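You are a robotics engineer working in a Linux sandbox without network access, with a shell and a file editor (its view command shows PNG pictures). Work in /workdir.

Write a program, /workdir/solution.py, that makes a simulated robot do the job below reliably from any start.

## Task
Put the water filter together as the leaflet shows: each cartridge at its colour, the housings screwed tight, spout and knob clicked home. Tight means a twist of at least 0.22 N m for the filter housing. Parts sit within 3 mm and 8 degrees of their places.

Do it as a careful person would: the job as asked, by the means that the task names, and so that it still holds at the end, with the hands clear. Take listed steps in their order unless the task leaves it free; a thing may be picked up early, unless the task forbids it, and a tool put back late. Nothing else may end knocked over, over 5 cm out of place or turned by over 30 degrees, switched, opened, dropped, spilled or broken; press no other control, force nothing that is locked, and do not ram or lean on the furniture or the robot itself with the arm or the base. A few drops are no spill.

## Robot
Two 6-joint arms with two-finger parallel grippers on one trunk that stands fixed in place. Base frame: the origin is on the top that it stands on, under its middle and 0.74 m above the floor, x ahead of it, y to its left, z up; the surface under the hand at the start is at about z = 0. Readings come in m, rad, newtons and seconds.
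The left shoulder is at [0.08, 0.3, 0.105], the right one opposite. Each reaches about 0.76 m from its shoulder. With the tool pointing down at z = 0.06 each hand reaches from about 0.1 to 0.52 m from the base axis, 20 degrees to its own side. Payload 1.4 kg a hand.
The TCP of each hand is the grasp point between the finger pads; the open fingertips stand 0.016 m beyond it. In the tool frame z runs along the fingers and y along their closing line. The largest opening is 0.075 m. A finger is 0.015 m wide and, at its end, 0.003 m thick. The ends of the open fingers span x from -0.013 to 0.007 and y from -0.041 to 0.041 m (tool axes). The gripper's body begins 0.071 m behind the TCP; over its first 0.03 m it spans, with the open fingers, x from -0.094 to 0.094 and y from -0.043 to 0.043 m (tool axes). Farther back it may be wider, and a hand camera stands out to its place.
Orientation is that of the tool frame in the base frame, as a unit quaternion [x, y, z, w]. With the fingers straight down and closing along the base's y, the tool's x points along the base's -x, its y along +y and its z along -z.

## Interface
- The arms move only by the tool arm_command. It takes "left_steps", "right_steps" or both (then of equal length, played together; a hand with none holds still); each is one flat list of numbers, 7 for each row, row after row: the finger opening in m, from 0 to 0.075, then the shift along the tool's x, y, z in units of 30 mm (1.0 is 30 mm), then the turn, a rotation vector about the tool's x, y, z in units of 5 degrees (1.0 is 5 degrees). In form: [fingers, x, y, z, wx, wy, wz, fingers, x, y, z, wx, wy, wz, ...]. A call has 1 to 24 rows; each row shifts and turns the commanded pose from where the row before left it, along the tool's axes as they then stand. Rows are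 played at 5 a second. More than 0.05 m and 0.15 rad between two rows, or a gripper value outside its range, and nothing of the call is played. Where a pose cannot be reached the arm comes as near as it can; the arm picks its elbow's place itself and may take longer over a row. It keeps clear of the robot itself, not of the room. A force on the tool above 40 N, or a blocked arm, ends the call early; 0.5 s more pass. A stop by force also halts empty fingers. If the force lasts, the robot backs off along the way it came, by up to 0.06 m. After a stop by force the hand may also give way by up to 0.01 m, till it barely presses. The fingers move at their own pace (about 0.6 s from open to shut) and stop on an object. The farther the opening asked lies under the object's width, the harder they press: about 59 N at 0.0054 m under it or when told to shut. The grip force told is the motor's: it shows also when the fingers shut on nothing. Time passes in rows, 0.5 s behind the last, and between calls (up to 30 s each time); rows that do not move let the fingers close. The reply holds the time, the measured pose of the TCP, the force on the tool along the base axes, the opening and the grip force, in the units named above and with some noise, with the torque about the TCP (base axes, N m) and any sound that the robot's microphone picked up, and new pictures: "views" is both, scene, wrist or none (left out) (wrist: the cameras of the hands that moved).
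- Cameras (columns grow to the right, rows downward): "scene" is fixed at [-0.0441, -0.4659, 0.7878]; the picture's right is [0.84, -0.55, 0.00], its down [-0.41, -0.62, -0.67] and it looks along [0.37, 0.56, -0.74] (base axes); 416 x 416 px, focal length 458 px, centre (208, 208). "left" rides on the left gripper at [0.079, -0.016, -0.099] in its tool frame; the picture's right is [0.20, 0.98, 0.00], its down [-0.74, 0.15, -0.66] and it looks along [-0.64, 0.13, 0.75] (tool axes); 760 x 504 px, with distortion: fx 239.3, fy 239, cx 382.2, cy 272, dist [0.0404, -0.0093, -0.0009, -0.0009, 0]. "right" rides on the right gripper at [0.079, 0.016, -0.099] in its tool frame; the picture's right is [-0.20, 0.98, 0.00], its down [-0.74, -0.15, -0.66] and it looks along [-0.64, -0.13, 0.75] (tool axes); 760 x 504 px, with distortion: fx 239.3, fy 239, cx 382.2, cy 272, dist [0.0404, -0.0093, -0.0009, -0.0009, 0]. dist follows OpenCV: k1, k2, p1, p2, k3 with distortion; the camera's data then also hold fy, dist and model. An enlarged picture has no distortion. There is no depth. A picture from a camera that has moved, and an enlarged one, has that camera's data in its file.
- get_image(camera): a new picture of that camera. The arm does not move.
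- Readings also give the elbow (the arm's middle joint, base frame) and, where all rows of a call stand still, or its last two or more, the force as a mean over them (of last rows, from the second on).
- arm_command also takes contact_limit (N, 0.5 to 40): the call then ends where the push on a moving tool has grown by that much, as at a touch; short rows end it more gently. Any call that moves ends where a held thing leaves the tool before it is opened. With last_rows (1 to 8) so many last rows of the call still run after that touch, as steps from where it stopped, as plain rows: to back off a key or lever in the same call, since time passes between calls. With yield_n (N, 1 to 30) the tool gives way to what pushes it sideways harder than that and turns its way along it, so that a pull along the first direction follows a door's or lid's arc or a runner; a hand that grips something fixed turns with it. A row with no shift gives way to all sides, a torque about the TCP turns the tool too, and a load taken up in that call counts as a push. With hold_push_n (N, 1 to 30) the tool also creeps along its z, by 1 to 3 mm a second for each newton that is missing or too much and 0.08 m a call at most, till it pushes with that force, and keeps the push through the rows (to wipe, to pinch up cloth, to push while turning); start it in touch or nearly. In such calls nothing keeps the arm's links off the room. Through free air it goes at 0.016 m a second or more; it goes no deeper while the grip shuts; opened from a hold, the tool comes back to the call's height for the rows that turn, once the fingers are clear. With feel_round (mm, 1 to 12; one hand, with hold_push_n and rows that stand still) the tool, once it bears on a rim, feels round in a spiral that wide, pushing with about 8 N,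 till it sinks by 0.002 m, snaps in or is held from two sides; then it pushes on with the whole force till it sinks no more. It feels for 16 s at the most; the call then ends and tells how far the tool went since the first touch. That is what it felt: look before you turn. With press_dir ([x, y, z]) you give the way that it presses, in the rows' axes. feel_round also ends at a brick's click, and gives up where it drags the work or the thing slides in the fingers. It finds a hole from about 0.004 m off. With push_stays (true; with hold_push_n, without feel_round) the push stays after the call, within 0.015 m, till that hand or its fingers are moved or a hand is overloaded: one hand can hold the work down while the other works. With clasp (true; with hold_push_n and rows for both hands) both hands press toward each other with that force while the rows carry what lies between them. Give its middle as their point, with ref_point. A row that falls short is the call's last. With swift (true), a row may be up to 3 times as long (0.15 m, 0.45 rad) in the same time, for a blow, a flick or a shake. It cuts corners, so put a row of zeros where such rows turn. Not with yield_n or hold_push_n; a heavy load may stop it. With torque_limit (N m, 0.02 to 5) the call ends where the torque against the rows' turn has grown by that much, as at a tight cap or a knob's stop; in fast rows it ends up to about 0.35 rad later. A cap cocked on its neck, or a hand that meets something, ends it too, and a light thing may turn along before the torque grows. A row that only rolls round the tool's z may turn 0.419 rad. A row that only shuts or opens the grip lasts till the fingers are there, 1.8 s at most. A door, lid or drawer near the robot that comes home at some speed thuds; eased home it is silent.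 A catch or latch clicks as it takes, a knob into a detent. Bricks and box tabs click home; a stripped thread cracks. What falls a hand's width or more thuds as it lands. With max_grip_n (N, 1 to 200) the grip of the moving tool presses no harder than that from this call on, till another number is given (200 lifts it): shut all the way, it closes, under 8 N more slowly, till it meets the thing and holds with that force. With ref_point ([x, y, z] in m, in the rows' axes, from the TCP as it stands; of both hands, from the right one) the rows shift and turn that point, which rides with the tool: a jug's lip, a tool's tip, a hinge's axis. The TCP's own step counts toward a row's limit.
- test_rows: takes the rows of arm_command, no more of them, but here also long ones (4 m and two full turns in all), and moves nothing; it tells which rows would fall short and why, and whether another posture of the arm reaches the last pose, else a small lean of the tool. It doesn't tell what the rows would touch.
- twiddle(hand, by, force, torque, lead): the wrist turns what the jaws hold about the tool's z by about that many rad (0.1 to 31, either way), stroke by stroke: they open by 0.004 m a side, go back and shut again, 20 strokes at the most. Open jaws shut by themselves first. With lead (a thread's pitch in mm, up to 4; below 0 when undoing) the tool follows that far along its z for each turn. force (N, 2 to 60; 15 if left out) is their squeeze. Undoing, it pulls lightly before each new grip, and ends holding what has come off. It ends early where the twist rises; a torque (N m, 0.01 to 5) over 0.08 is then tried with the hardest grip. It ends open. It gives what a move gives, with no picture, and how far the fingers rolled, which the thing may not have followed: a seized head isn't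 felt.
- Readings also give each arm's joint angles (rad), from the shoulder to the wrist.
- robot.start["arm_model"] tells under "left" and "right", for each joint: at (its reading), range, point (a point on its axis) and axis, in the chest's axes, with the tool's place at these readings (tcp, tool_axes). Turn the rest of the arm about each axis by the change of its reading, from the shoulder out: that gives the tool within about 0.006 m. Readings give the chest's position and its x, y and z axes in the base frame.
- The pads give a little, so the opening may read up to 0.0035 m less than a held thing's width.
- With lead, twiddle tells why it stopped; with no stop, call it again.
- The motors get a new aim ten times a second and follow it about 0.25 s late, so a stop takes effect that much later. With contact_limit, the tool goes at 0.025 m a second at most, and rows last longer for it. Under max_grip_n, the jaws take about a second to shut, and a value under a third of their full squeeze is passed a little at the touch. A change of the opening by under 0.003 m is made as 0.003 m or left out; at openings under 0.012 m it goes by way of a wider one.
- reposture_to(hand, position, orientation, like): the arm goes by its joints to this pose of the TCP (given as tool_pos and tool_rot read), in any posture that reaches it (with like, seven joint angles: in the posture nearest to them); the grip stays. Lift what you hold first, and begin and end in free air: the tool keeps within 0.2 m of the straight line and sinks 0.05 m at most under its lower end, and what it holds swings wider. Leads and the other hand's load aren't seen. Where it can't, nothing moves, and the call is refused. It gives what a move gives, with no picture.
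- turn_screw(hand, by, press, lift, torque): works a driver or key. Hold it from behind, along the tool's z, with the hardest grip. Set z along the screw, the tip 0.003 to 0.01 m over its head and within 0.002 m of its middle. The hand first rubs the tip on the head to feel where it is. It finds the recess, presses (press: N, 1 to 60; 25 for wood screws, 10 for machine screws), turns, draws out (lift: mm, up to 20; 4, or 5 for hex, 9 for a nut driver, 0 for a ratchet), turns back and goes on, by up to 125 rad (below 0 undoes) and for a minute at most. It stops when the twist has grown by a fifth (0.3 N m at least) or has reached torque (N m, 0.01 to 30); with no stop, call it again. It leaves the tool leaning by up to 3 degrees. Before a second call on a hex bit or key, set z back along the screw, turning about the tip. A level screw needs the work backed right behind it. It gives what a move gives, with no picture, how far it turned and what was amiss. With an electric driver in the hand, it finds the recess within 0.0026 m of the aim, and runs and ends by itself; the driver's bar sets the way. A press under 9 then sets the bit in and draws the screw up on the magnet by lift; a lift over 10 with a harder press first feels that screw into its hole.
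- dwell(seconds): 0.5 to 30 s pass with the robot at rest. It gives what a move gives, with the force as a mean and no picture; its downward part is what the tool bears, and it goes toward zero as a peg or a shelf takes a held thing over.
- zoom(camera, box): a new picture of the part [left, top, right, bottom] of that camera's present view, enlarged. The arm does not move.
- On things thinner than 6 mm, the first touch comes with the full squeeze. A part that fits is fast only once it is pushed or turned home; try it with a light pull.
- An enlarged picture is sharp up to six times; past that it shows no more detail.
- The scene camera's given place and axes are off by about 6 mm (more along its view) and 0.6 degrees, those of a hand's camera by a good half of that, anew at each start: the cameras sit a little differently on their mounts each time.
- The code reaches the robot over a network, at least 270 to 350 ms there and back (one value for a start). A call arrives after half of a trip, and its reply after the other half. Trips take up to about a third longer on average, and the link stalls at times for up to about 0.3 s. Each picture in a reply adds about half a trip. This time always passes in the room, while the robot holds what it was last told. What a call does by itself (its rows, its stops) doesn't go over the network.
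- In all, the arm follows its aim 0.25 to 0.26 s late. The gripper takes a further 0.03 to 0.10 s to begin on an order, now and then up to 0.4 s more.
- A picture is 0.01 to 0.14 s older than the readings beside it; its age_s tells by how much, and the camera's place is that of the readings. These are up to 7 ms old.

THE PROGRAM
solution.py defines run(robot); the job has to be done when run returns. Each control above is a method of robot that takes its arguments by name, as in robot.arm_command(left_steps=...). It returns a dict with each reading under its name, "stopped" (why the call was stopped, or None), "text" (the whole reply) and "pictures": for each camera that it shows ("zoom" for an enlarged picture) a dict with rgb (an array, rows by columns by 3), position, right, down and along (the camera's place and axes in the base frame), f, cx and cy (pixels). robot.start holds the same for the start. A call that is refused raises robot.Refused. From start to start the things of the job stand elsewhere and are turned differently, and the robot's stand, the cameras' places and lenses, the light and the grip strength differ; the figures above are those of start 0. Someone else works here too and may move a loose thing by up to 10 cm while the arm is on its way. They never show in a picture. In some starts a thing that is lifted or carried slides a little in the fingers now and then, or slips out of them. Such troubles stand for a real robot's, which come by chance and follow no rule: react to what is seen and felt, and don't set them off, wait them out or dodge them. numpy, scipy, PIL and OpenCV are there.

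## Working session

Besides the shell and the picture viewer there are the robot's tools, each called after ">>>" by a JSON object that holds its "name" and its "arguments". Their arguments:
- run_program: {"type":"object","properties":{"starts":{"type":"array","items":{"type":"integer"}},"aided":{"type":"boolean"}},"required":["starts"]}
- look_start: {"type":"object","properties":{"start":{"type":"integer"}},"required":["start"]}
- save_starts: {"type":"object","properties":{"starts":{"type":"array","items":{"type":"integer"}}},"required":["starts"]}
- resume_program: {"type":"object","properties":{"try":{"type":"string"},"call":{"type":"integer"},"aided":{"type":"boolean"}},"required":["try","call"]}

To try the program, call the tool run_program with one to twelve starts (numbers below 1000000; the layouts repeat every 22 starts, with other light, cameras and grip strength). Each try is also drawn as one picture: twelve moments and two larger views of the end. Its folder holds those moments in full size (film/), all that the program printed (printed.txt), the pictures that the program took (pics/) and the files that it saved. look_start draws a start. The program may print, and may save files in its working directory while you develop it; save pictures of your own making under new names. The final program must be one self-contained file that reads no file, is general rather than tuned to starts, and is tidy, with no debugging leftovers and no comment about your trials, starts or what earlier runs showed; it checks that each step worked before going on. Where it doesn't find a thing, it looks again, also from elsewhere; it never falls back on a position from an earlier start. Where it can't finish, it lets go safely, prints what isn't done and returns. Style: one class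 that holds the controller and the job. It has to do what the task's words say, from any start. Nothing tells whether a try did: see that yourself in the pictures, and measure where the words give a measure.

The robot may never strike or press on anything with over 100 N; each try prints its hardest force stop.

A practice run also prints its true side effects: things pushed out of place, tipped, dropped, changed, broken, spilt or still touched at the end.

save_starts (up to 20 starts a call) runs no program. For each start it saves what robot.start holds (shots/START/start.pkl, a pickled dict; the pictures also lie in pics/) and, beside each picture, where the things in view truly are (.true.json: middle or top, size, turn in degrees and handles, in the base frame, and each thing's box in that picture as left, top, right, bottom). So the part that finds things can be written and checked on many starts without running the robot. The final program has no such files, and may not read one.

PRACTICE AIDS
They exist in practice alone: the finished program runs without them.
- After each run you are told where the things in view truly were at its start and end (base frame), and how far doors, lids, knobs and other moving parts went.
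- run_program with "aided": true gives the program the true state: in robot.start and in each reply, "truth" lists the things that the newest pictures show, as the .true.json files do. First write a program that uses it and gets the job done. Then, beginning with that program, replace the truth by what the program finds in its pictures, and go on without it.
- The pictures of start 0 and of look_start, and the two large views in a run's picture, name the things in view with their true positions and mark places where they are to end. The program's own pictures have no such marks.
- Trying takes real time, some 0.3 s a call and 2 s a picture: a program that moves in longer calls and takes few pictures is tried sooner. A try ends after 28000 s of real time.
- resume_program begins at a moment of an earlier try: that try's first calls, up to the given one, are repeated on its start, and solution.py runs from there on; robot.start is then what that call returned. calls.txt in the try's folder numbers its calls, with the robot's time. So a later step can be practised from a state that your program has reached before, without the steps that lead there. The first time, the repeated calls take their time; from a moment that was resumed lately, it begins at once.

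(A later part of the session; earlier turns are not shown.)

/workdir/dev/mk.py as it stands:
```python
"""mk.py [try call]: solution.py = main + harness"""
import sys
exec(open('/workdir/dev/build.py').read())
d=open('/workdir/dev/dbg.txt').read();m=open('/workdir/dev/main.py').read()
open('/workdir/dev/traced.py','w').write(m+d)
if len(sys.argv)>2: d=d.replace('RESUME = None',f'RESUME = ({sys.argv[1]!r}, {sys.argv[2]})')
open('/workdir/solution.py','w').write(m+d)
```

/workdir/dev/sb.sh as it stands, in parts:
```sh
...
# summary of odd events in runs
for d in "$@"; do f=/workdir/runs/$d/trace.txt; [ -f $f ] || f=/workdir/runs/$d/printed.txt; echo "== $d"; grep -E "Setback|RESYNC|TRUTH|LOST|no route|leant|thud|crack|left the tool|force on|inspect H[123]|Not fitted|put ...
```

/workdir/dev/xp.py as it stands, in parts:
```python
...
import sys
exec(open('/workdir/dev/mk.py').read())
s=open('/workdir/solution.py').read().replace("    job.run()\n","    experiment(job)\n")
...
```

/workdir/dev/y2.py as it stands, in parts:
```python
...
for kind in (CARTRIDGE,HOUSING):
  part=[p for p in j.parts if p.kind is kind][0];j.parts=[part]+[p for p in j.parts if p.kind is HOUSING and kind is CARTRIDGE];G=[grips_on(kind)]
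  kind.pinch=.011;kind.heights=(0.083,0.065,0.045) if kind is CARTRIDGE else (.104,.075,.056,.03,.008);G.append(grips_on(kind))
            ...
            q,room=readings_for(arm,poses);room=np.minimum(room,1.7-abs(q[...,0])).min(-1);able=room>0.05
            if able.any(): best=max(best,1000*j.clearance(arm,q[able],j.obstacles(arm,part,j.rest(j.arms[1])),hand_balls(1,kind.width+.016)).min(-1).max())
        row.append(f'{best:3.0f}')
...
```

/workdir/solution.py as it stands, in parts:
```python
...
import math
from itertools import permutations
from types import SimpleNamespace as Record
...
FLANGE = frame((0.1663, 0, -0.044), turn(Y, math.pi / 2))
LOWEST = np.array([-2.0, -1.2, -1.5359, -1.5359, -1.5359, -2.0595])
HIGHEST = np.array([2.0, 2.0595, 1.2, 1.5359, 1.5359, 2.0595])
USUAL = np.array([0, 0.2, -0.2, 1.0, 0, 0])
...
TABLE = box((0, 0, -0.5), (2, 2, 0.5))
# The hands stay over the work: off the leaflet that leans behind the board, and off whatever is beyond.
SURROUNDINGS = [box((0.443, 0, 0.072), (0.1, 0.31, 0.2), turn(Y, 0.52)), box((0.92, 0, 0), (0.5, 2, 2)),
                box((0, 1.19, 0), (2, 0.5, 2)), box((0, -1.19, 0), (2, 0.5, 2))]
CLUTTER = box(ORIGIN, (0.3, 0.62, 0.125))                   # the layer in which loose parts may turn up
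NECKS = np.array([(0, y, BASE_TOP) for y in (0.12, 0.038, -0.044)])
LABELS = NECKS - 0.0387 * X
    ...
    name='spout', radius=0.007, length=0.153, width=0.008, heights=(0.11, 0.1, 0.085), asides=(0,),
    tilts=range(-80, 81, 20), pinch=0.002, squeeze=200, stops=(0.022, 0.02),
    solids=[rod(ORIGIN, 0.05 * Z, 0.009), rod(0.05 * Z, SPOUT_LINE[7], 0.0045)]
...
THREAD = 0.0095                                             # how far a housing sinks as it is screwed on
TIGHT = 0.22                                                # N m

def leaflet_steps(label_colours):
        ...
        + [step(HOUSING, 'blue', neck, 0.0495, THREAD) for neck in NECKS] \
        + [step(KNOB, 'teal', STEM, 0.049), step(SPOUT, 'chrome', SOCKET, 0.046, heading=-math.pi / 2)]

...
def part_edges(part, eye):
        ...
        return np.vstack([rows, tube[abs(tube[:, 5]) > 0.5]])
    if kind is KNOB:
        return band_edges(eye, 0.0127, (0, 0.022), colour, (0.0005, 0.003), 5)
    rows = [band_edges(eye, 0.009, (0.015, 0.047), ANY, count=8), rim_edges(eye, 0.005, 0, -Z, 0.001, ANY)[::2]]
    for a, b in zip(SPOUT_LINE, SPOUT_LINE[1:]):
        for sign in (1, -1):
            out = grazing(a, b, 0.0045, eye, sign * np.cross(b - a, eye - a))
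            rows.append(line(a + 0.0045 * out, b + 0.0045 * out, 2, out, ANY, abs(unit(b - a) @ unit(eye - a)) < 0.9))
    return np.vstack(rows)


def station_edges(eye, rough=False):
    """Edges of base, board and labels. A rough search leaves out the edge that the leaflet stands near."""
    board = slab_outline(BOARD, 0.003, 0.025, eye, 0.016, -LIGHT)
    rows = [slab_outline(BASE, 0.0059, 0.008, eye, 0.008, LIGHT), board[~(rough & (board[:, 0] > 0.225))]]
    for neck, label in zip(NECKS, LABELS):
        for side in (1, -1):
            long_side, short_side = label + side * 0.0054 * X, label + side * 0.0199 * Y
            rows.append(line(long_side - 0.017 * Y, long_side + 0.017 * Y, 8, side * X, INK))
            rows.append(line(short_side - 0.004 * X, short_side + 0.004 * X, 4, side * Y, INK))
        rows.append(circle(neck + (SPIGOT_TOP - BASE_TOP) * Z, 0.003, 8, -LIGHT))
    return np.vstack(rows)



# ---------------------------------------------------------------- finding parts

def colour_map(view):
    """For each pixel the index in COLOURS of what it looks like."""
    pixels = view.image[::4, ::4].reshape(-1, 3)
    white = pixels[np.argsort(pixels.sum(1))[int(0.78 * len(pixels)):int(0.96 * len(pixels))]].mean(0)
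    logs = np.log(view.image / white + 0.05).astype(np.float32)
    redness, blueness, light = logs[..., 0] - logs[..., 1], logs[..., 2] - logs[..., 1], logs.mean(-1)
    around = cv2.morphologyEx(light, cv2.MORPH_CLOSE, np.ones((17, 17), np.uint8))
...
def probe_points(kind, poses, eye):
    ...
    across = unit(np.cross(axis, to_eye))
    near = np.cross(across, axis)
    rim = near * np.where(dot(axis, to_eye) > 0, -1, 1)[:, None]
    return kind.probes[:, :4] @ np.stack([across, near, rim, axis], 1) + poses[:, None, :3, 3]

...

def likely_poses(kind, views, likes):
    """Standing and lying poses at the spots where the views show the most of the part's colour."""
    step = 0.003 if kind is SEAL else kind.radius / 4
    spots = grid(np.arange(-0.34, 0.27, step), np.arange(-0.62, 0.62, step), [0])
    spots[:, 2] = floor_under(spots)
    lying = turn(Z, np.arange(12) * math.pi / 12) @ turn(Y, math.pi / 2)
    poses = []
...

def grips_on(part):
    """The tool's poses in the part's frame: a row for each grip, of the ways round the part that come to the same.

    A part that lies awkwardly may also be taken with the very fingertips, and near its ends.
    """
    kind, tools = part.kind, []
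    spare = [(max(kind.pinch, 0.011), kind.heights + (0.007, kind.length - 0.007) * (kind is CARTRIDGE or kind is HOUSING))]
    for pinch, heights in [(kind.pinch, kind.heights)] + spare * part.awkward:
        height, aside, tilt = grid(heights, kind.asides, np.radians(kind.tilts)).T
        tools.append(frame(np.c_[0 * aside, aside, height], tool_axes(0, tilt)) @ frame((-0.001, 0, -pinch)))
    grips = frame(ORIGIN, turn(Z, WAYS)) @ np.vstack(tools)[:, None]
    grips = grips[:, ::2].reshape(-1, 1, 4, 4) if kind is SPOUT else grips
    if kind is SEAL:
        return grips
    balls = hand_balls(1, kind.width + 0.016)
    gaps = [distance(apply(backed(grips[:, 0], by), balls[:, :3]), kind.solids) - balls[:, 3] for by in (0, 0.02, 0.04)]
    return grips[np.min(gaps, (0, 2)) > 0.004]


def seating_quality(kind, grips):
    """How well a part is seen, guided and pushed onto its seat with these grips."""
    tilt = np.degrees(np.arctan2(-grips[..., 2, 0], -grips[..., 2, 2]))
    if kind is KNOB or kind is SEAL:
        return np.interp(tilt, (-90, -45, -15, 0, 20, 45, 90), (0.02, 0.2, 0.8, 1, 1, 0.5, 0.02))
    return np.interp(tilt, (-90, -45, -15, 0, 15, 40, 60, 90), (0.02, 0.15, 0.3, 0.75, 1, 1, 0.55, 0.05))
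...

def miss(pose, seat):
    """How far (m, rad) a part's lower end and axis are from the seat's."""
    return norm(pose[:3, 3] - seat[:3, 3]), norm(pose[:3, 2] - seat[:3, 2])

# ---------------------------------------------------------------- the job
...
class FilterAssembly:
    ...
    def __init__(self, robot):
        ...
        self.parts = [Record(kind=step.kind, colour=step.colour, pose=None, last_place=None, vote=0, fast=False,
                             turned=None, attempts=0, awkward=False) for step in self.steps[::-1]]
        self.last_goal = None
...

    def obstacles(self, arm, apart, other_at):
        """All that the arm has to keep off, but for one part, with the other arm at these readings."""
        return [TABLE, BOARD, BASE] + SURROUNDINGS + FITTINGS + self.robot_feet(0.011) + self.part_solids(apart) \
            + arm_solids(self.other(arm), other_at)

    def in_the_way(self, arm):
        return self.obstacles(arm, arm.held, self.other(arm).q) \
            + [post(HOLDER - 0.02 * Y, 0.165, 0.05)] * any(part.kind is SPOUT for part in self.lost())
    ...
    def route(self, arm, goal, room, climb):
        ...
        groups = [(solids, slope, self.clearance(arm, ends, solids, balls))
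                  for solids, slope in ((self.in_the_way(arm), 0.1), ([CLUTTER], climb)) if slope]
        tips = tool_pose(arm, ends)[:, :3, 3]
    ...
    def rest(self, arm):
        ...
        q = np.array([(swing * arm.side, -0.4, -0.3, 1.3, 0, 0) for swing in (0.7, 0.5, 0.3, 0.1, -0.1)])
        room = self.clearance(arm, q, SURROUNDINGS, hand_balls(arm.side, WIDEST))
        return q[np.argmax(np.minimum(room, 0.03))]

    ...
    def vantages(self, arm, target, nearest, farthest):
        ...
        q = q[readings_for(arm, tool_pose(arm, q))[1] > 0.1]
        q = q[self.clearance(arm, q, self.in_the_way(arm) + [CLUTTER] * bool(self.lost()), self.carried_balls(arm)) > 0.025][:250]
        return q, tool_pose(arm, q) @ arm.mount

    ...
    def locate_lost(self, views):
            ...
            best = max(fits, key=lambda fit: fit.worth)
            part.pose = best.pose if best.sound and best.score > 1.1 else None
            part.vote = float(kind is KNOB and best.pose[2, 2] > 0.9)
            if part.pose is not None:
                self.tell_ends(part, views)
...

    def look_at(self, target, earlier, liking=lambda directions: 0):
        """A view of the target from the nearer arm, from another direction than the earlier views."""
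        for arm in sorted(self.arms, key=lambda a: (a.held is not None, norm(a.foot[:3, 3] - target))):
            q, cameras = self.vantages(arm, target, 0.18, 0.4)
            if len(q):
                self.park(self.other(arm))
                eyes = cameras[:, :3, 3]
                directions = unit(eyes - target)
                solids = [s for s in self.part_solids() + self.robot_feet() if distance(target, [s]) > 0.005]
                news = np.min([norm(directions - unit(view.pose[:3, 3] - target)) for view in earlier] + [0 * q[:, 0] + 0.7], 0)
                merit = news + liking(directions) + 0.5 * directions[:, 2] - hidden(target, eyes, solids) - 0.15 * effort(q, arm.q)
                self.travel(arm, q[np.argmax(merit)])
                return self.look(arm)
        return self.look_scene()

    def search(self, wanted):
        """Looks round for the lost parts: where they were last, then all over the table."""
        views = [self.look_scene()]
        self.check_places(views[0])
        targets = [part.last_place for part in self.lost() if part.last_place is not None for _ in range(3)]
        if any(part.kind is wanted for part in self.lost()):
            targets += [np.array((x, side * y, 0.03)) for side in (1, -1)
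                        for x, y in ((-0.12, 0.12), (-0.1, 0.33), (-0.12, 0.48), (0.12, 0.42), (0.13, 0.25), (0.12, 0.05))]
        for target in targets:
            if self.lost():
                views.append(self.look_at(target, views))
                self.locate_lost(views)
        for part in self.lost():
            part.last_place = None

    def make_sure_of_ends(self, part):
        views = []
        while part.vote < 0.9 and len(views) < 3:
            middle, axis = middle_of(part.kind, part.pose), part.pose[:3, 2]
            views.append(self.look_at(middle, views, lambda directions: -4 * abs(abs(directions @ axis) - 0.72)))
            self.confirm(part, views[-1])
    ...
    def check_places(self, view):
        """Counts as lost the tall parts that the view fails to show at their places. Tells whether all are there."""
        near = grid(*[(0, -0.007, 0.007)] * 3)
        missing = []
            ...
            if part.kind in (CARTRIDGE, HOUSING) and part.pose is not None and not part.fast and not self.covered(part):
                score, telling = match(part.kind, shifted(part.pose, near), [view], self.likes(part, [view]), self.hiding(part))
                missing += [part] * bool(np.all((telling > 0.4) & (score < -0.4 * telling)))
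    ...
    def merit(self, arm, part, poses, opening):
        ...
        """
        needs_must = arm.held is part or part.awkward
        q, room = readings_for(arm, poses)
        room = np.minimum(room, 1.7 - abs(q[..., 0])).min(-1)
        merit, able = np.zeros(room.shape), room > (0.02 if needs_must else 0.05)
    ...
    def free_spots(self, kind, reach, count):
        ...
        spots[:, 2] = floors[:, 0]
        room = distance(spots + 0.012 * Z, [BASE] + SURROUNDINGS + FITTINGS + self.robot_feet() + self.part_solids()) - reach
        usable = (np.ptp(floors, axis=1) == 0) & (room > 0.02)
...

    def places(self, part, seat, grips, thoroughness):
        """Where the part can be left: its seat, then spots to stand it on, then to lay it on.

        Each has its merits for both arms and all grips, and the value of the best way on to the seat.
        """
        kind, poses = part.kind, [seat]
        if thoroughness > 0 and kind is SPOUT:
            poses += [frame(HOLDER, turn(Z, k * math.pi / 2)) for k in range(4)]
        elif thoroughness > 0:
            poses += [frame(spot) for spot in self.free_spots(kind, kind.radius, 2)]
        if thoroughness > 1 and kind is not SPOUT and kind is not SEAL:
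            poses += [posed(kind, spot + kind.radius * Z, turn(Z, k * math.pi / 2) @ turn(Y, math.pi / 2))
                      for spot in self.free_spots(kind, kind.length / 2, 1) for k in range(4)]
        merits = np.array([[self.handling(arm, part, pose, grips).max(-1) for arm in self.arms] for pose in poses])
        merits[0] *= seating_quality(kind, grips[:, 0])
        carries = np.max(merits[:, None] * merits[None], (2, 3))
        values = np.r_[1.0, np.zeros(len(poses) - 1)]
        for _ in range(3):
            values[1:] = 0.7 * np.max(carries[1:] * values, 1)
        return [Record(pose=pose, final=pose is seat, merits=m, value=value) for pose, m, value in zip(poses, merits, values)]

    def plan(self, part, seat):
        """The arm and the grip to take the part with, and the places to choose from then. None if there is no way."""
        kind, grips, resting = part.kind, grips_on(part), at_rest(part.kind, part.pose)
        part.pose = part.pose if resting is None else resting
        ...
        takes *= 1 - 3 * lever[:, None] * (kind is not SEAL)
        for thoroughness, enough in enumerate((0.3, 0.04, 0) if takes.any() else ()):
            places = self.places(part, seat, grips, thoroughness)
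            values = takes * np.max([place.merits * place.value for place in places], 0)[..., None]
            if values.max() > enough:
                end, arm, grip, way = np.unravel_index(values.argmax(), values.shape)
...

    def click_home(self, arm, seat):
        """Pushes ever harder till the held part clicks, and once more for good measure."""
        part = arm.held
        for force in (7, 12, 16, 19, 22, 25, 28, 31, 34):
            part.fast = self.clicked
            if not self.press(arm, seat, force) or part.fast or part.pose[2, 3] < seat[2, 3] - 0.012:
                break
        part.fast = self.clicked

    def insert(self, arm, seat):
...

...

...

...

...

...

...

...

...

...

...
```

>>> {"name": "resume_program", "arguments": {"try": "036_start14", "call": 902, "aided": true}}

```text
start 14: the program ran to its end; ended at 2080 s after 32 calls; force stops 0; side effects: none; picture: runs/037_start14/film.png
truly, at the start (base frame, m): housing seal middle [0.415, 0.24, 0.021], turned -90.0 degrees; sediment cartridge middle [0.27, 0.265, 0.055], turned 117.0 degrees; housing seal middle [0.415, 0.148, 0.021], turned -90.0 degrees; carbon cartridge middle [0.378, 0.321, 0.055], turned 76.0 degrees; housing seal middle [0.415, 0.056, 0.021], turned -90.0 degrees; ceramic cartridge middle [0.226, 0.367, 0.055], turned 85.0 degrees; filter housing middle [0.169, -0.255, 0.034], turned -130.0 degrees; filter housing middle [0.302, -0.195, 0.037], turned 144.0 degrees; filter spout middle [0.43, -0.148, 0.087], turned -90.0 degrees; flow knob middle [0.509, -0.069, 0.021], turned 180.0 degrees; grey filter board middle [0.355, 0.045, 0.014], turned -90.0 degrees; water filter base middle [0.28, 0.045, 0.046], turned -90.0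 degrees; leaflet middle [0.638, 0.055, 0.133], turned -90.0 degrees
truly, at the end (base frame, m): sediment cartridge middle [0.279, 0.166, 0.107], turned 102.0 degrees; carbon cartridge middle [0.279, 0.084, 0.107], turned 31.0 degrees; housing seal middle [0.279, 0.084, 0.048], turned -106.0 degrees; ceramic cartridge middle [0.279, 0.002, 0.107], turned -19.0 degrees; filter housing middle [0.279, 0.166, 0.106], turned -55.0 degrees; filter housing middle [0.279, 0.084, 0.106], turned -107.0 degrees; filter housing middle [0.279, 0.002, 0.106], turned 152.0 degrees; filter spout middle [0.303, -0.121, 0.125], turned -83.0 degrees; water filter base middle [0.279, 0.046, 0.046], turned -90.0 degrees; grey filter board middle [0.355, 0.045, 0.014], turned -90.0 degrees; leaflet middle [0.638, 0.055, 0.133], turned -90.0 degrees
look [('filter spout', -83.0, [0.303, -0.121, 0.125], 0), ('water filter base', -90.0, [0.279, 0.046, 0.046], 0)]
multi -82.72522801613425 0.788135593220339
look [('filter spout', -83.0, [0.303, -0.121, 0.125], 0), ('water filter base', -90.0, [0.279, 0.046, 0.046], 0)]
multi -83.62605318444982 0.7100840336134454
look [('filter spout', -83.0, [0.303, -0.121, 0.125], 0), ('water filter base', -90.0, [0.279, 0.046, 0.046], 0)]
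multi -83.26545811602793 0.6891891891891891
look [('filter spout', -83.0, [0.303, -0.121, 0.125], 0), ('water filter base', -90.0, [0.279, 0.046, 0.046], 0)]
multi -83.50431047273717 0.6409574468085106
left [[-0.766  0.     0.643 -0.001]
 [ 0.     1.     0.     0.   ]
 [-0.643  0.    -0.766  0.112]
 [ 0.     0.     0.     1.   ]] 0.9061804540549456
-3 [-0.03, -0.04, 0.31] [-4.0, 1.5, -0.4] 
turned [('filter spout', -83.0, [0.303, -0.121, 0.125], 0), ('water filter base', -90.0, [0.279, 0.046, 0.046], 0)]
-6 [0.09, 0.04, 0.34] [-3.8, 1.2, -0.3] 
turned [('filter spout', -83.0, [0.303, -0.121, 0.125], 0), ('water filter base', -90.0, [0.279, 0.046, 0.046], 0)]
-9 [0.29, 0.23, 0.45] [-2.8, 0.3, 0.2] 
turned [('filter spout', -83.0, [0.303, -0.121, 0.125], 0), ('water filter base', -90.0, [0.279, 0.046, 0.046], 0)]
-12 [-0.2, 0.18, 0.61] [-2.6, 1.5, -0.4] 
turned [('filter spout', -83.0, [0.303, -0.121, 0.125], 0), ('water filter base', -90.0, [0.279, 0.046, 0.046], 0)]
end [('filter spout', -83.0, [0.303, -0.121, 0.125], 0), ('water filter base', -90.0, [0.279, 0.046, 0.046], 0)]
```

```bash
cd /workdir/dev; python - <<'E'
import json,glob,numpy as np
for i in sorted(int(p.split('/')[-1]) for p in glob.glob('/workdir/shots/*')):
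    T=json.load(open(f'/workdir/shots/{i}/pics/000_scene.true.json'))['things']
    b=[t for t in T if t['name']=='water filter base'][0]
    l=[t for t in T if t['name']=='leaflet']
    s=[t for t in T if 'spout' in t['name']]
    print(i,b['centre'][:2],[(np.round(np.array(t['centre'])-np.array(b['centre'])*[1,1,0],3).tolist(),t['yaw'],t.get('size')) for t in l],[(t['yaw'],t.get('tilt')) for t in s])
E
```

```text
0 [0.28, 0.095] [([0.364, -0.018, 0.133], -92.0, [0.42, 0.193, 0.265])] [(-90.0, 4)]
1 [0.28, 0.045] [([0.359, 0.002, 0.133], -92.0, [0.42, 0.193, 0.265])] [(-90.0, 4)]
2 [0.23, 0.095] [([0.362, -0.02, 0.133], -92.0, [0.42, 0.193, 0.265])] [(-90.0, 4)]
3 [0.28, 0.095] [([0.358, -0.016, 0.133], -90.0, [0.42, 0.193, 0.265])] [(-90.0, 4)]
4 [0.28, 0.145] [([0.364, -0.039, 0.133], -87.0, [0.42, 0.193, 0.265])] [(-90.0, 4)]
5 [0.23, 0.195] [([0.36, 0.021, 0.133], -89.0, [0.42, 0.193, 0.265])] [(-90.0, 4)]
6 [0.28, 0.045] [([0.363, -0.003, 0.133], -89.0, [0.42, 0.193, 0.265])] [(-90.0, 4)]
7 [0.28, 0.145] [] [(-90.0, 4)]
8 [0.28, 0.095] [([0.363, 0.072, 0.133], -87.0, [0.42, 0.193, 0.265])] [(-90.0, 4)]
9 [0.28, 0.145] [] [(-90.0, 4)]
10 [0.28, 0.145] [] [(-90.0, 4)]
11 [0.28, 0.145] [([0.373, -0.024, 0.133], -90.0, [0.42, 0.193, 0.265])] [(-90.0, 4)]
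12 [0.28, 0.145] [([0.361, 0.061, 0.133], -92.0, [0.42, 0.193, 0.265])] [(-90.0, 4)]
13 [0.28, 0.095] [([0.369, 0.0, 0.133], -90.0, [0.42, 0.193, 0.265])] [(-90.0, 4)]
14 [0.28, 0.045] [([0.358, 0.01, 0.133], -90.0, [0.42, 0.193, 0.265])] [(-90.0, 4)]
15 [0.23, 0.045] [([0.354, -0.023, 0.133], -90.0, [0.42, 0.193, 0.265])] [(-90.0, 4)]
16 [0.23, 0.195] [([0.36, -0.002, 0.133], -92.0, [0.42, 0.193, 0.265])] [(-90.0, 4)]
17 [0.28, 0.145] [([0.36, 0.033, 0.133], -88.0, [0.42, 0.193, 0.265])] [(-90.0, 4)]
18 [0.28, 0.145] [([0.369, 0.0, 0.133], -90.0, [0.42, 0.193, 0.265])] [(-90.0, 4)]
19 [0.28, 0.045] [([0.364, 0.031, 0.133], -93.0, [0.42, 0.193, 0.265])] [(-90.0, 4)]
```

```bash
cd /workdir/dev; cat > y7.py <<'E'
from rp import *
j=job_at('036_start11',487,477)
ims=[]
for f in j.fits:
    v=f.views[-1];p=Record(kind=HOUSING,pose=f.fit.pose)
    print(f.n,end_vote(p,v,f.hiding),mm(v.pose[:3,3]),unit(v.pose[:3,3]-middle_of(HOUSING,p.pose))@p.pose[:3,2])
    ims.append(fitto(crop(show(v,None,3),v,apply(p.pose,HOUSING.skin[:,:3]),3,30),500,500))
print([p.vote for p in j.parts])
mont(ims,3)
E
python y7.py | tail -5
```

```text
#486 1113s take blue housing [-149.1 -395.4   26.8] ax [ -33. 1000.   -0.] left tilt -45 at [ -2.1   0.  100.7]
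481 0.0 [ -90.5 -488.9  220. ] -0.5974886860506589
483 0.0 [ -19.7 -474.8  186.1] -0.5685090238152837
486 0.0 [ -75.4 -220.4  168.1] 0.5727740877688831
[inf, 1.0, np.float64(0.9748564182038707), np.float64(1.7860626777622164), 0.0, inf, inf, inf, inf, inf, inf]
```

View /workdir/pics/m.png

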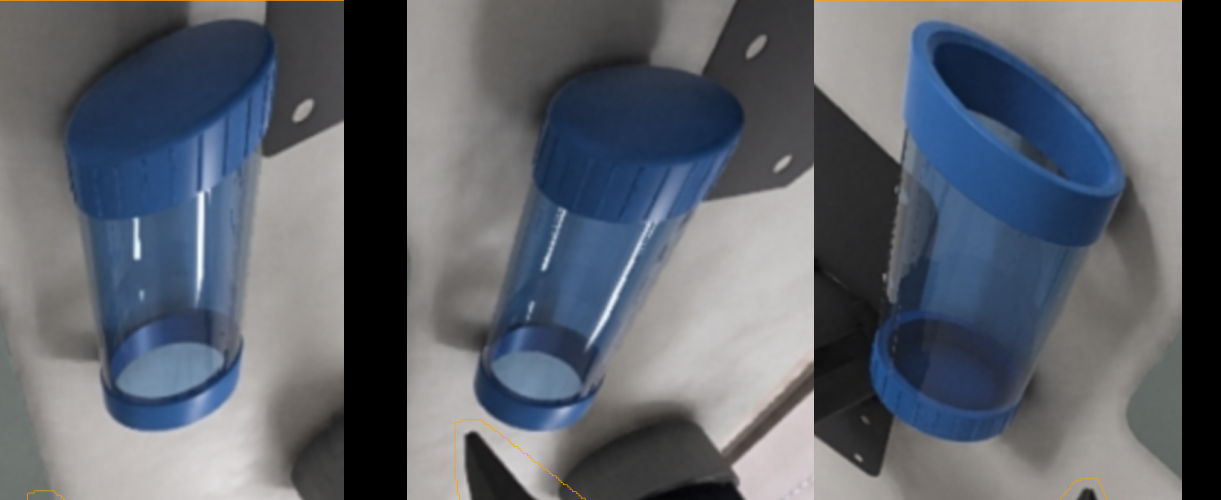

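```bash
cd /workdir/dev; cp -r src src_036; cat > e.py <<'E'
from ed import *
sub('''LOWEST = np.array([-2.0,''','''LOWEST = np.array([-2.3,''')
sub('''HIGHEST = np.array([2.0,''','''HIGHEST = np.array([2.3,''')
sub('''# The hands stay over the work: off the leaflet that leans behind the board, and off whatever is beyond.
SURROUNDINGS = [box((0.443, 0, 0.072), (0.1, 0.31, 0.2), turn(Y, 0.52)), box((0.92, 0, 0), (0.5, 2, 2)),
                box((0, 1.19, 0), (2, 0.5, 2)), box((0, -1.19, 0), (2, 0.5, 2))]
CLUTTER = box(ORIGIN, (0.3, 0.62, 0.125))                   # the layer in which loose parts may turn up
''','''LEAFLET = box((0.443, 0, 0.072), (0.1, 0.3, 0.2), turn(Y, 0.52))
WALLS = [box((0.95, 0, 0), (0.5, 2, 2)), box((0, 1.3, 0), (2, 0.5, 2)), box((0, -1.285, 0), (2, 0.5, 2))]
CLUTTER = box((0.05, 0, 0), (0.4, 0.775, 0.125))            # the layer over the table in which loose parts may turn up
''')
sub('''[TABLE, BOARD, BASE] + SURROUNDINGS + FITTINGS''','''[TABLE, BOARD, BASE, LEAFLET] + WALLS + FITTINGS''')
sub('''[BASE] + SURROUNDINGS + FITTINGS + self.robot_feet()''','''[BASE, LEAFLET] + FITTINGS + self.robot_feet()''')
sub('''        room = self.clearance(arm, q, SURROUNDINGS, hand_balls(arm.side, WIDEST))
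        return q[np.argmax(np.minimum(room, 0.03))]''','''        room = distance(tool_pose(arm, q)[:, :3, 3], WALLS, 0.2)
        return q[np.argmax(room)]''')
func('obstacles','''
    def obstacles(self, arm, apart, other_at):
        """All that the arm has to keep off, but for one part, with the other arm at these readings."""
        unplaced = [post(HOLDER - 0.02 * Y, 0.165, 0.05)] * any(part.kind is SPOUT for part in self.lost())
        return [TABLE, BOARD, BASE, LEAFLET] + WALLS + FITTINGS + self.robot_feet(0.011) + self.part_solids(apart) \\
            + unplaced + arm_solids(self.other(arm), other_at)
''')
func('in_the_way','')
sub('''((self.in_the_way(arm), 0.1), ([CLUTTER], climb))''','''((self.obstacles(arm, arm.held, self.other(arm).q), 0.1), ([CLUTTER], climb))''')
sub('''        q = q[self.clearance(arm, q, self.in_the_way(arm) + [CLUTTER] * bool(self.lost()), self.carried_balls(arm)) > 0.025][:250]
''','''        solids = self.obstacles(arm, arm.held, self.rest(self.other(arm))) + [CLUTTER] * bool(self.lost())
        q = q[self.clearance(arm, q, solids, self.carried_balls(arm)) > 0.025][:250]
''')
sub('''def likely_poses(kind, views, likes):''','''def table_spots(step):
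    low, high = CLUTTER.pose[:3, 3] - CLUTTER.half, CLUTTER.pose[:3, 3] + CLUTTER.half
    spots = grid(np.arange(low[0] + step / 2, high[0], step), np.arange(low[1] + step / 2, high[1], step), [0])
    spots[:, 2] = floor_under(spots)
    return spots[distance(spots, [LEAFLET]) > 0]


def likely_poses(kind, views, likes):''')
sub('''    step = 0.003 if kind is SEAL else kind.radius / 4
    spots = grid(np.arange(-0.34, 0.27, step), np.arange(-0.62, 0.62, step), [0])
    spots[:, 2] = floor_under(spots)
''','''    spots = table_spots(0.003 if kind is SEAL else kind.radius / 4)
''')
func('look_at','''
    def look_at(self, target, earlier, liking=lambda directions: 0):
        """A clear view of the target from a free hand, from another direction than the earlier views."""
        solids = [s for s in self.part_solids() + self.robot_feet() + [BASE] if distance(target, [s]) > 0.005]
        known, choices = [unit(view.pose[:3, 3] - target) for view in earlier], []
        for arm in self.arms:
            other, (q, cameras) = self.other(arm), self.vantages(arm, target, 0.18, 0.4)
            directions = unit(cameras[:, :3, 3] - target)
            news = np.min([norm(directions - direction) for direction in known] + [np.full(len(q), 0.7)], 0)
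            trouble = 0.15 * (effort(q, arm.q) + effort(other.q, self.rest(other))) + 9 * (arm.held is not None)
            merits = news + liking(directions) + 0.5 * directions[:, 2] - hidden(target, cameras[:, :3, 3], solids) - trouble
            choices += [(merit, arm, goal) for merit, goal in zip(merits, q)]
        if not choices:
            return self.look_scene()
        _, arm, goal = max(choices, key=lambda choice: choice[0])
        self.park(self.other(arm))
        self.travel(arm, goal)
        return self.look(arm)
''')
func('search','''
    def search(self, wanted):
        """Looks for lost parts where they were last or seem to be and, for the wanted kind, all over the table."""
        views, targets = [self.look_scene()], [ORIGIN]
        self.check_places(views[0])
        spots = table_spots(0.1) + 0.03 * Z
        spots = spots[distance(spots, self.robot_feet() + self.part_solids()) > 0.01]
        while self.lost() and len(views) < 24:
            hints = [part.last_place for part in self.lost()
                     if part.last_place is not None and np.sum(norm(targets - part.last_place) < 0.06) < 3]
            seen = sum(in_sight(view, spots, self.part_solids()) * (norm(spots - view.pose[:3, 3]) < 0.55) + 0.0
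                       + (norm(spots - target) < 0.12) for view, target in zip(views, targets))
            if not hints and (seen.min() >= 2 or all(part.kind is not wanted for part in self.lost())):
                break
            targets.append(hints[0] if hints else spots[np.argmin(seen + 3 * norm(spots - targets[-1]) + 9 * (seen >= 2))])
            views.append(self.look_at(targets[-1], views))
            self.locate_lost(views)
        for part in self.lost():
            part.last_place = None
''')
sub('''            part.pose = best.pose if best.sound and best.score > 1.1 else None
            part.vote = float(kind is KNOB and best.pose[2, 2] > 0.9)
''','''            part.last_place = middle_of(kind, best.pose) if best.sound and best.score > 0.4 else part.last_place
            part.pose = best.pose if best.sound and best.score > 1.1 else None
            part.vote = float(kind is KNOB and best.pose[2, 2] > 0.9)
''')
sub('''- 0.72)))''','''- 0.78)))''')
func('grips_on','''
def grips_on(part):
    """The tool's poses in the part's frame: a row for each grip, of the ways round the part that come to the same.

    A part that lies awkwardly may also be taken from its lower end's side and, at worst, with the very fingertips.
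    """
    kind, tools = part.kind, []
    tilts = [*kind.tilts, *range(105, 256, 15)] if part.awkward and kind in (HOUSING, KNOB) else kind.tilts
    ends = (0.007, kind.length - 0.007) if kind in (CARTRIDGE, HOUSING) else ()
    depths = [(kind.pinch, kind.heights), (max(kind.pinch, 0.011), kind.heights + ends)]
    for pinch, heights in depths[:max(part.awkward, 1)]:
        height, aside, tilt = grid(heights, kind.asides, np.radians(tilts)).T
        tools.append(frame(np.c_[0 * aside, aside, height], tool_axes(0, tilt)) @ frame((-0.001, 0, -pinch)))
    grips = frame(ORIGIN, turn(Z, WAYS)) @ np.vstack(tools)[:, None]
    grips = grips[:, ::2].reshape(-1, 1, 4, 4) if kind is SPOUT else grips
    if kind is SEAL:
        return grips
    balls = hand_balls(1, kind.width + 0.016)
    gaps = [distance(apply(backed(grips[:, 0], by), balls[:, :3]), kind.solids) - balls[:, 3] for by in (0, 0.02, 0.04)]
    return grips[np.min(gaps, (0, 2)) > 0.004]
''')
sub('''        return np.interp(tilt, (-90, -45, -15, 0, 20, 45, 90), (0.02, 0.2, 0.8, 1, 1, 0.5, 0.02))''','''        return np.interp(tilt, (-90, -45, -15, 0, 20, 45, 90), (0.02, 0.2, 0.8, 1, 1, 0.5, 0.02))''')
sub('''def miss(pose, seat):
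    """How far (m, rad) a part's lower end and axis are from the seat's."""
    return norm(pose[:3, 3] - seat[:3, 3]), norm(pose[:3, 2] - seat[:3, 2])
''','''def near(pose, seat, off, lean=0.12):
    """Whether a part's lower end and its axis are within so much (m, rad) of the seat's."""
    return pose is not None and norm(pose[:3, 3] - seat[:3, 3]) < off and norm(pose[:3, 2] - seat[:3, 2]) < lean
''')
sub('''        near = grid(*[(0, -0.007, 0.007)] * 3)''','''        about = grid(*[(0, -0.007, 0.007)] * 3)''')
sub('''shifted(part.pose, near), [view]''','''shifted(part.pose, about), [view]''')
sub('''    near = np.cross(across, axis)
    rim = near * np.where(dot(axis, to_eye) > 0, -1, 1)[:, None]
    return kind.probes[:, :4] @ np.stack([across, near, rim, axis], 1)''','''    front = np.cross(across, axis)
    rim = front * np.where(dot(axis, to_eye) > 0, -1, 1)[:, None]
    return kind.probes[:, :4] @ np.stack([across, front, rim, axis], 1)''')
sub('''arm, (low, near, high) = self.arms[side], poses[best]''','''arm, (low, close, high) = self.arms[side], poses[best]''')
sub('''        self.straight(arm, near)
        self.settle(arm, near)''','''        self.straight(arm, close)
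        self.settle(arm, close)''')
sub('''part.fast = part.pose is not None and miss(part.pose, home)[0] < 0.002''','''part.fast = near(part.pose, home, 0.002, 0.2)''')
sub('''if fit.sound and miss(fit.pose, expected)[0] < 0.002:''','''if fit.sound and near(fit.pose, expected, 0.002, 0.2):''')
sub('''room = np.minimum(room, 1.7 - abs(q[..., 0])).min(-1)''','''room = np.minimum(room, 1.7 + needs_must - abs(q[..., 0])).min(-1)''')
sub('''needs_must = arm.held is part or part.awkward''','''needs_must = arm.held is part or part.awkward > 0''')
sub('''awkward=False)''','''awkward=0)''')
func('places','''
    def places(self, part, seat, grips, thoroughness):
        """Where the part can be left: its seat, then spots to stand it on, then to lay it on.

        Each has its merits for both arms and all grips, and the value of the best way on to the seat.
        The spout cannot stand; it may go into its socket pointing aside.
        """
        kind, poses = part.kind, [seat]
        if thoroughness > 0 and kind is SPOUT:
            poses += [seat @ frame(ORIGIN, turn(Z, side * angle)) for angle in (0.5, 1, 1.5) for side in (1, -1)]
        elif thoroughness > 0:
            poses += [frame(spot) for spot in self.free_spots(kind, kind.radius, 2)]
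        if thoroughness > 1 and kind is not SPOUT and kind is not SEAL:
            poses += [posed(kind, spot + kind.radius * Z, turn(Z, k * math.pi / 2) @ turn(Y, math.pi / 2))
                      for spot in self.free_spots(kind, kind.length / 2, 1) for k in range(4)]
        final = np.array([near(pose, seat, 1e-6) for pose in poses])
        merits = np.array([[self.handling(arm, part, pose, grips).max(-1) for arm in self.arms] for pose in poses])
        merits[final] *= seating_quality(kind, grips[:, 0])
        carries = np.max(merits[:, None] * merits[None], (2, 3))
        values = final * np.exp(-norm(np.array(poses)[:, :3, 0] - seat[:3, 0]))
        for _ in range(3):
            values = np.where(final, values, 0.7 * np.max(carries * values, 1))
        return [Record(pose=pose, final=f, merits=m, value=v) for pose, f, m, v in zip(poses, final, merits, values)]
''')
sub('''        for thoroughness, enough in enumerate((0.3, 0.04, 0) if takes.any() else ()):
            places = self.places(part, seat, grips, thoroughness)
            values = takes * np.max([place.merits * place.value for place in places], 0)[..., None]
            if values.max() > enough:''','''        for thoroughness, enough in enumerate((0.3, 0.04, 0.004 * (part.awkward < 2)) if takes.any() else ()):
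            places = self.places(part, seat, grips, thoroughness)
            values = takes * np.max([place.merits * place.value for place in places], 0)[..., None]
            if values.max() > enough:''')
func('take','''
    def grasp(self, arm, part, grip):
        """Grips the part after a close look at it. Tells whether it still lay as planned."""
        kind, planned = part.kind, part.pose @ grip
        self.park(self.other(arm))
        arm.opening = kind.width + 0.016
        self.travel(arm, readings_for(arm, backed(planned))[0])
        self.confirm(part, self.look(arm))
        if norm(step_between(planned, part.pose @ grip) * ([1] * 3 + [0.06] * 3)) > 0.008:
            return False
        self.slip_round(arm, part, part.pose @ grip, BACK_OFF)
        self.settle(arm, part.pose @ grip)
        if abs(self.grip(arm, 0, kind.squeeze, 6) - kind.width) > 0.003:
            raise RuntimeError(f'the fingers missed the {kind.name}')
        tool = tool_pose(arm)
        arm.held, arm.in_hand = part, inverse(tool) @ part.pose
        arm.in_hand[1, 3] -= (arm.in_hand @ grip)[1, 3]
        arm.way_out = shifted(tool, lift_off(kind, part.pose) * Z)
        return True
''')
sub('''        """Carries the held part to its seat or, failing that, to where it can be taken in a better grip."""
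''','''        """Carries the held part to its seat or, failing that, to where it can be taken in a better grip."""
        self.withdraw(arm)
        self.inspect(arm)
''')
func('click_home','''
    def click_home(self, arm, seat):
        """Pushes ever harder till the held part clicks, and once more for good measure."""
        part = arm.held
        for force in (7, 12, 16, 19, 22, 25, 28, 31, 34):
            part.fast = self.clicked
            if not self.press(arm, seat, force) or part.fast or part.pose[2, 3] < seat[2, 3] - 0.012:
                break
        part.fast = self.clicked
''')
sub('''        if kind is KNOB or kind is SPOUT:
            self.click_home(arm, seat)
        self.aim_at(arm, arm.q)
        self.let_go(arm)
        part.turned = 0
        self.check_seat(part, seat, self.look(arm))
''','''        if kind is KNOB:
            self.click_home(arm, seat)
        self.aim_at(arm, arm.q)
        self.let_go(arm)
        part.turned, part.fast = 0, self.clicked and kind in (KNOB, SPOUT)
        self.check_seat(part, seat, self.look(arm))

    def point_spout(self, part, home):
        """Turns the spout in its socket toward where it has to point. Once it does, pushes it home."""
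        views = []
        for _ in range(2):
            views.append(self.look_at(apply(part.pose, SPOUT_LINE)[12], views))
        self.confirm(part, *views)
        part.awkward, grips = 0, grips_on(part)[:, 0]
        wrong = step_between(home, part.pose)[5]
        goals = home @ frame(ORIGIN, turn(Z, wrong * np.array([0, 0.3, 0.6])))
        tools = np.stack(np.broadcast_arrays(part.pose @ grips, goals[:, None] @ grips), -3)
        tools = np.concatenate([tools, backed(tools, 0.018), backed(tools)], -3)
        merits = np.array([self.merit(arm, part, tools, 0.024) for arm in self.arms])
        merits *= seating_quality(SPOUT, grips) * np.array([1, 0.1, 0.05])[:, None]
        if not merits.any():
            raise RuntimeError('no room to turn the spout')
        side, goal, grip = np.unravel_index(merits.argmax(), merits.shape)
        arm, self.clicked = self.arms[side], False
        if self.grasp(arm, part, grips[grip]):
            self.lower(arm, goals[goal], part.pose[2, 3] - home[2, 3])
            if goal == 0:
                self.click_home(arm, home)
                self.aim_at(arm, arm.q)
            self.let_go(arm)
            self.check_seat(part, shifted(goals[goal], 0 if part.fast else SNAP * Z), self.look(arm))
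''')
sub('''step(SPOUT, 'chrome', SOCKET, 0.046, heading=-math.pi / 2)''','''step(SPOUT, 'chrome', SOCKET, 0.046, SNAP, -math.pi / 2)''')
sub('''TIGHT = 0.22 ''','''SNAP = 0.003                                                # and the spout as it clicks
TIGHT = 0.22 ''')
sub('''pinch=0.002, squeeze=200, stops=(0.022, 0.02),''','''pinch=0.002, squeeze=200, stops=(0.019, 0.017),''')
func('confirm','''
    def confirm(self, part, *views):
        """Measures a resting part anew."""
        if not self.check_places(views[-1]):
            raise RuntimeError('something has been moved')
        if part.kind is SPOUT and part.pose[2, 2] > 0.9:
            turning = 0.02 if len(views) == 1 else 0.15
            fit = self.measure(part, views, frame(part.pose[:3, 3]), [0.001, 0.001, 0.002, 0.03, 0.03, turning], 16)
        else:
            turning = 0.1 if abs(part.pose[2, 2]) < 0.7 else 0.001
            fit = self.measure(part, views, frame(middle_of(part.kind, part.pose)), [0.005, 0.005, 0.0025, 0.015, 0.015, turning])
        if not fit.sound:
            self.lose(part)
            raise RuntimeError(f'the {part.kind.name} is not where it was')
        part.pose = fit.pose
''')
sub('''0.05 if part.kind is SEAL else 0.015, list(views)''','''0.05 if part.kind in (SEAL, SPOUT) else 0.015, list(views)''')
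sub('''        for part in sorted(loose, key=lambda part: part.attempts // 3):
            part.attempts += 1
            self.make_sure_of_ends(part)
            if plan := self.plan(part, step.seat):
                arm, grip, places = plan
                if self.take(arm, part, grip):
                    self.deliver(arm, places)
                return
        for part in loose:
            if part.awkward:
                self.lose(part)
            part.awkward = True
''','''        for awkward, part in product(range(3), sorted(loose, key=lambda part: part.attempts // 3)):
            part.awkward = awkward
            if not awkward:
                self.make_sure_of_ends(part)
            if plan := self.plan(part, step.seat):
                part.attempts += 1
                arm, grip, places = plan
                if self.grasp(arm, part, grip):
                    self.deliver(arm, places)
                return
        for part in loose:
            self.lose(part)
''')
sub('from itertools import permutations','from itertools import permutations, product')
func('finish_step','''
    def finish_step(self, step, part):
        """Fastens a part that is on its seat, and counts the step as done once the part is home."""
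        kind, home = step.kind, near(part.pose, step.home, 0.003)
        if part.fast and (home or kind is not HOUSING) or kind is CARTRIDGE and home:
            step.part = part
        elif kind is SEAL and near(part.pose, step.home, 0.016, 1):
            self.tamp(part, step.home)
        elif kind is HOUSING and part.turned is not None and near(part.pose, step.home, THREAD + 0.004, 0.1):
            self.turn_housing(part, step, self.unscrew if part.fast or part.turned > 4.5 else self.screw_down)
        elif kind is SPOUT and near(part.pose, step.home, 0.012, 0.2):
            self.point_spout(part, step.home)
        else:
            return False
        return True
''')
func('recover','''
    def recover(self, step):
        """After a setback: backs the hands out, puts aside what they hold and sees to the bare cartridges."""
        for arm in self.arms:
            if arm.held is None and arm.opening == 0:
                self.grip(arm, arm.width + 0.016)
            self.withdraw(arm)
            if part := arm.held:
                part.vote = 0 if part.kind is HOUSING else part.vote
                self.deliver(arm, self.places(part, step.seat, grips_on(part), 2)[part.kind is not SPOUT:])
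        for done in self.steps:
            if done.kind is CARTRIDGE and done.part is not None and not self.covered(done.part):
                self.check_seat(done.part, done.home)
                if done.part is not None and not near(done.part.pose, done.home, 0.003):
                    done.part = None
''')
E
python e.py; python - <<'E'
s=open('/workdir/dev/dbg.txt').read()
s=s.replace("    def take(s, arm, part, grip):\n        s.say('take', pname(part), pstr(part), arm.name,","    def grasp(s, arm, part, grip):\n        s.say('take', pname(part), pstr(part), arm.name, 'AWKWARD' * part.awkward,").replace("return super().take(arm, part, grip)","return super().grasp(arm, part, grip)")
s=s.replace("RESUME = None\n","RESUME = None\nDROPS = {}\n")
s=s.replace("""            s.n += 1
            try:
""","""            s.n += 1
            if name == 'arm_command' and s.drop is not None:
                key = [c for c in k if c.endswith('_steps')][0]
                rows = np.array(k[key]).reshape(-1, 7)
                at = int(s.drop[0] * (len(rows) - 1))
                rows[at:at + 3, 0] = s.drop[1]
                k[key], s.drop = np.vstack([rows, np.zeros((5, 7))])[:max(24, len(rows))].ravel().tolist(), None
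            try:
""").replace("class Logged:\n","class Logged:\n    drop = None\n\n")
s=s.replace("""    def route(s, arm, goal, *a):
        r = super().route(arm, goal, *a)
""","""    def route(s, arm, goal, *a):
        r = super().route(arm, goal, *a)
        if r is not None and arm.held is not None and DROPS.get(arm.held.kind.name, 0) > 0:
            import random
            if random.random() < DROPS.get('p', 1):
                DROPS[arm.held.kind.name] -= 1
                s.robot.drop = random.uniform(0.15, 0.85), min(arm.width + 0.012, WIDEST)
                s.say('  TEST DROP', s.robot.drop)
""")
s=s.replace("""        return f'ERR {mm(mid - P[i])} tilt""","""        yaw = f'yaw {math.degrees(math.atan2(p.pose[1, 0], p.pose[0, 0])):.1f}/{T[i]["yaw"]} ' * (p.kind is SPOUT)
        return f'{yaw}ERR {mm(mid - P[i])} tilt""")
open('/workdir/dev/dbg.txt','w').write(s)
s=open('/workdir/dev/mk.py').read()
s=s.replace("import sys\n","import sys,os\n").replace("open('/workdir/solution.py'","d=d.replace('DROPS = {}','DROPS = dict('+os.environ.get('DROPS','')+')')\nopen('/workdir/solution.py'")
open('/workdir/dev/mk.py','w').write(s)
E
sed -i 's/Setback|RESYNC/Setback|AWKWARD|TEST DROP|RESYNC/' sb.sh; cat mock.py | head -120; cat y2.py
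```

```text
from tool import *
FRICTION[:]=1e-9
class Bot:
    class Refused(Exception): pass
    def __init__(s,start):
        s.start=start;s.t=0;s.calls=0;s.op={'left':.075,'right':.075}
        s.pose={h:frame(start[h+'_tool_pos'],Rotation.from_quat(start[h+'_tool_rot']).as_matrix()) for h in s.op}
    def arm_command(s,views,max_grip_n=None,**k):
        s.calls+=1
        for h in s.op:
            if h+'_steps' in k:
                rows=np.reshape(k[h+'_steps'],(-1,7));s.t+=.8+.2*len(rows)
                for r in rows:
                    if norm(r[1:4])*.03>.05 or np.radians(norm(r[4:])*5)>.15: raise s.Refused(f'row too long {r}')
                    s.pose[h]=s.pose[h]@frame(r[1:4]*.03,turn(np.radians(r[4:]*5)));s.op[h]=r[0] or s.width
        r={'stopped':None,'text':'','heard':'snap'}
        for h in s.op: r.update({h+'_tool_pos':s.pose[h][:3,3],h+'_tool_rot':Rotation.from_matrix(s.pose[h][:3,:3]).as_quat(),h+'_opening':s.op[h],h+'_ft_torque':[0,0,s.twist],h+'_force':[0,0,0]})
        return r
    twist=.07
class Mock(FilterAssembly):
    def __init__(s,i,seed,wild=False):
        r,T=shot(i);super().__init__(Bot(r));b=[t for t in T if t['name']=='water filter base'][0]['centre'];s.log=[];s.looks=0
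        s.station=frame(np.array(b)*[1,1,0]);rs=np.random.default_rng(seed)
        for a in s.arms: a.foot=inverse(s.station)@a.told_foot;a.errors=ERROR_MEAN+.5*ERROR_SPREAD*rs.normal(size=42)*(np.arange(42)<6);a.slack=a.slack*0
        s.steps=leaflet_steps(('yellow','black','red'));s.parts=[]
        for p in truth_parts(T,b):
            p.vote=9;p.turned=None;p.attempts=0;p.awkward=False;p.fast=False;p.last_place=None;p.colour=p.colour or 'chrome'
            if p.kind is SPOUT: p.pose=frame(HOLDER,turn(Z,-math.pi/2)@turn(Y,.07))
            s.parts.append(p)
        for st in s.steps:
            if sum(p.kind is st.kind and p.colour==st.colour for p in s.parts)<(3 if st.kind in(SEAL,HOUSING) else 1):
                pose={'seal':frame((.135,.011,.019)),'cartridge':frame((.1,.31,.01)),'housing':frame((-.03,-.3,.01)),'knob':frame((.2,-.06,.01)),'spout':frame(HOLDER,turn(Z,-math.pi/2)@turn(Y,.07))}[st.kind.name]
                s.parts.append(Record(kind=st.kind,colour=st.colour,pose=pose,vote=9,turned=None,attempts=0,awkward=False,fast=False,last_place=None))
        for p in s.parts:
            if abs(p.pose[2,2])<.5:
                m=middle_of(p.kind,p.pose);m[2]=floor_under(m)+p.kind.radius
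                for k in range(50):
                    p.pose=posed(p.kind,m,turn(Z,rs.uniform(0,7))@turn(Y,math.pi/2));pts=apply(p.pose,p.kind.skin[:,:3])
                    if distance(pts,[BASE]+FITTINGS+s.robot_feet()+s.part_solids(p)).min()>.004 and distance(pts,[BOARD]).min()>-.001: break
        for a in s.arms: s.play(a,between(a.q,a.q+[0,-.3,0,-.1,0,0]));s.play(a,between(a.q,s.rest(a)))
    @staticmethod
    def forget_aim(arm): arm.aim,arm.slack=arm.q.copy(),np.zeros((2,6))
    def look(s,arm): s.looks+=1
    def open_up(s): pass
    def prepare(s): pass
    def confirm(s,part,view): pass
    def inspect(s,arm): s.looks+=1
    def check_seat(s,part,expected,*v): part.pose=expected
    def look_scene(s): pass
    def check_places(s,v): return True
    def route(s,arm,goal,*a):
        r=super().route(arm,goal,*a)
        if r is None: s.log.append(f'!{a[1]}')
        return r
    def press(s,arm,pose,force): s.clicked=force>10;return True
    def take(s,arm,part,grip):
        s.robot.width=part.kind.width;t=math.degrees(math.atan2(-grip[2,0],-grip[2,2]))
        s.log.append(f"{part.kind.name[:2]}{'_' if abs(part.pose[2,2])<.5 else ''}{arm.name[0].upper()}{t:.0f}");return super().take(arm,part,grip)
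    def set_down(s,arm,pose): s.log.append('>' if pose[2,2]>.5 else '>lay');super().set_down(arm,pose)
    def best_stroke(s,part,seat):
        b=super().best_stroke(part,seat);s.turned=0;s.robot.width=.052;s.log.append(f"[{b[0].name[0]}{math.degrees(math.acos(-b[1][0,2,2])):.0f}x{15*len(b[1])-15}]");return b
    def stroke(s,arm,tools,squeeze,rise):
        s.turned+=15*len(tools)-15;s.robot.twist=.07 if s.turned<1090 else .6;return super().stroke(arm,tools,squeeze,rise)
if __name__=='__main__':
    for i in map(int,sys.argv[2:]):
        t0=time.time();j=Mock(i,int(sys.argv[1])*100+i);j.run();print(i,f'{time.time()-t0:.0f}s sim {j.robot.t:.0f} calls {j.robot.calls} looks {j.looks}',' '.join(j.log),flush=True)
from mock import *
j=Mock(12,312);arm=j.arms[0]
import main
for kind in (CARTRIDGE,HOUSING):
  part=[p for p in j.parts if p.kind is kind][0];j.parts=[part]+[p for p in j.parts if p.kind is HOUSING and kind is CARTRIDGE];G=[grips_on(kind)]
  kind.pinch=.011;kind.heights=(0.083,0.065,0.045) if kind is CARTRIDGE else (.104,.075,.056,.03,.008);G.append(grips_on(kind))
  print(kind.name,'best gap by direction 0..165; foot-relative place')
  for dx,dy in ((.085,0),(.085,.04),(.1,0),(.1,.05),(.07,.09),(.12,0),(.12,.06),(.14,0),(.14,.05)):
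   rows=[]
   for grips in G:
    row=[]
    for a in np.radians(np.arange(0,360 if kind is HOUSING else 180,15*(1+(kind is HOUSING)))):
        m=arm.foot[:3,3]+[dx,dy,kind.radius];p0=posed(kind,m,turn(Z,a)@turn(Y,math.pi/2));best=-99
        if distance(apply(p0,kind.skin[:,:3]),[BOARD]).min()<0: p0=shifted(p0,.01*Z)
        if distance(apply(p0,kind.skin[:,:3]),j.robot_feet()).min()<0: row.append('  x');continue
        for pose in [p0]+[flipped(kind,p0)]*(kind is CARTRIDGE):
            tools=pose@grips
            poses=np.stack([shifted(tools, share * .03 * Z) for share in (0, 0.35, 1)]+[backed(tools, by) for by in (0.018, BACK_OFF)], -3)
            q,room=readings_for(arm,poses);room=np.minimum(room,1.7-abs(q[...,0])).min(-1);able=room>0.05
            if able.any(): best=max(best,1000*j.clearance(arm,q[able],j.obstacles(arm,part,j.rest(j.arms[1])),hand_balls(1,kind.width+.016)).min(-1).max())
        row.append(f'{best:3.0f}')
    rows.append(' '.join(row))
   print(f'{dx:.3f} {dy:.2f}',' | '.join(rows))
```

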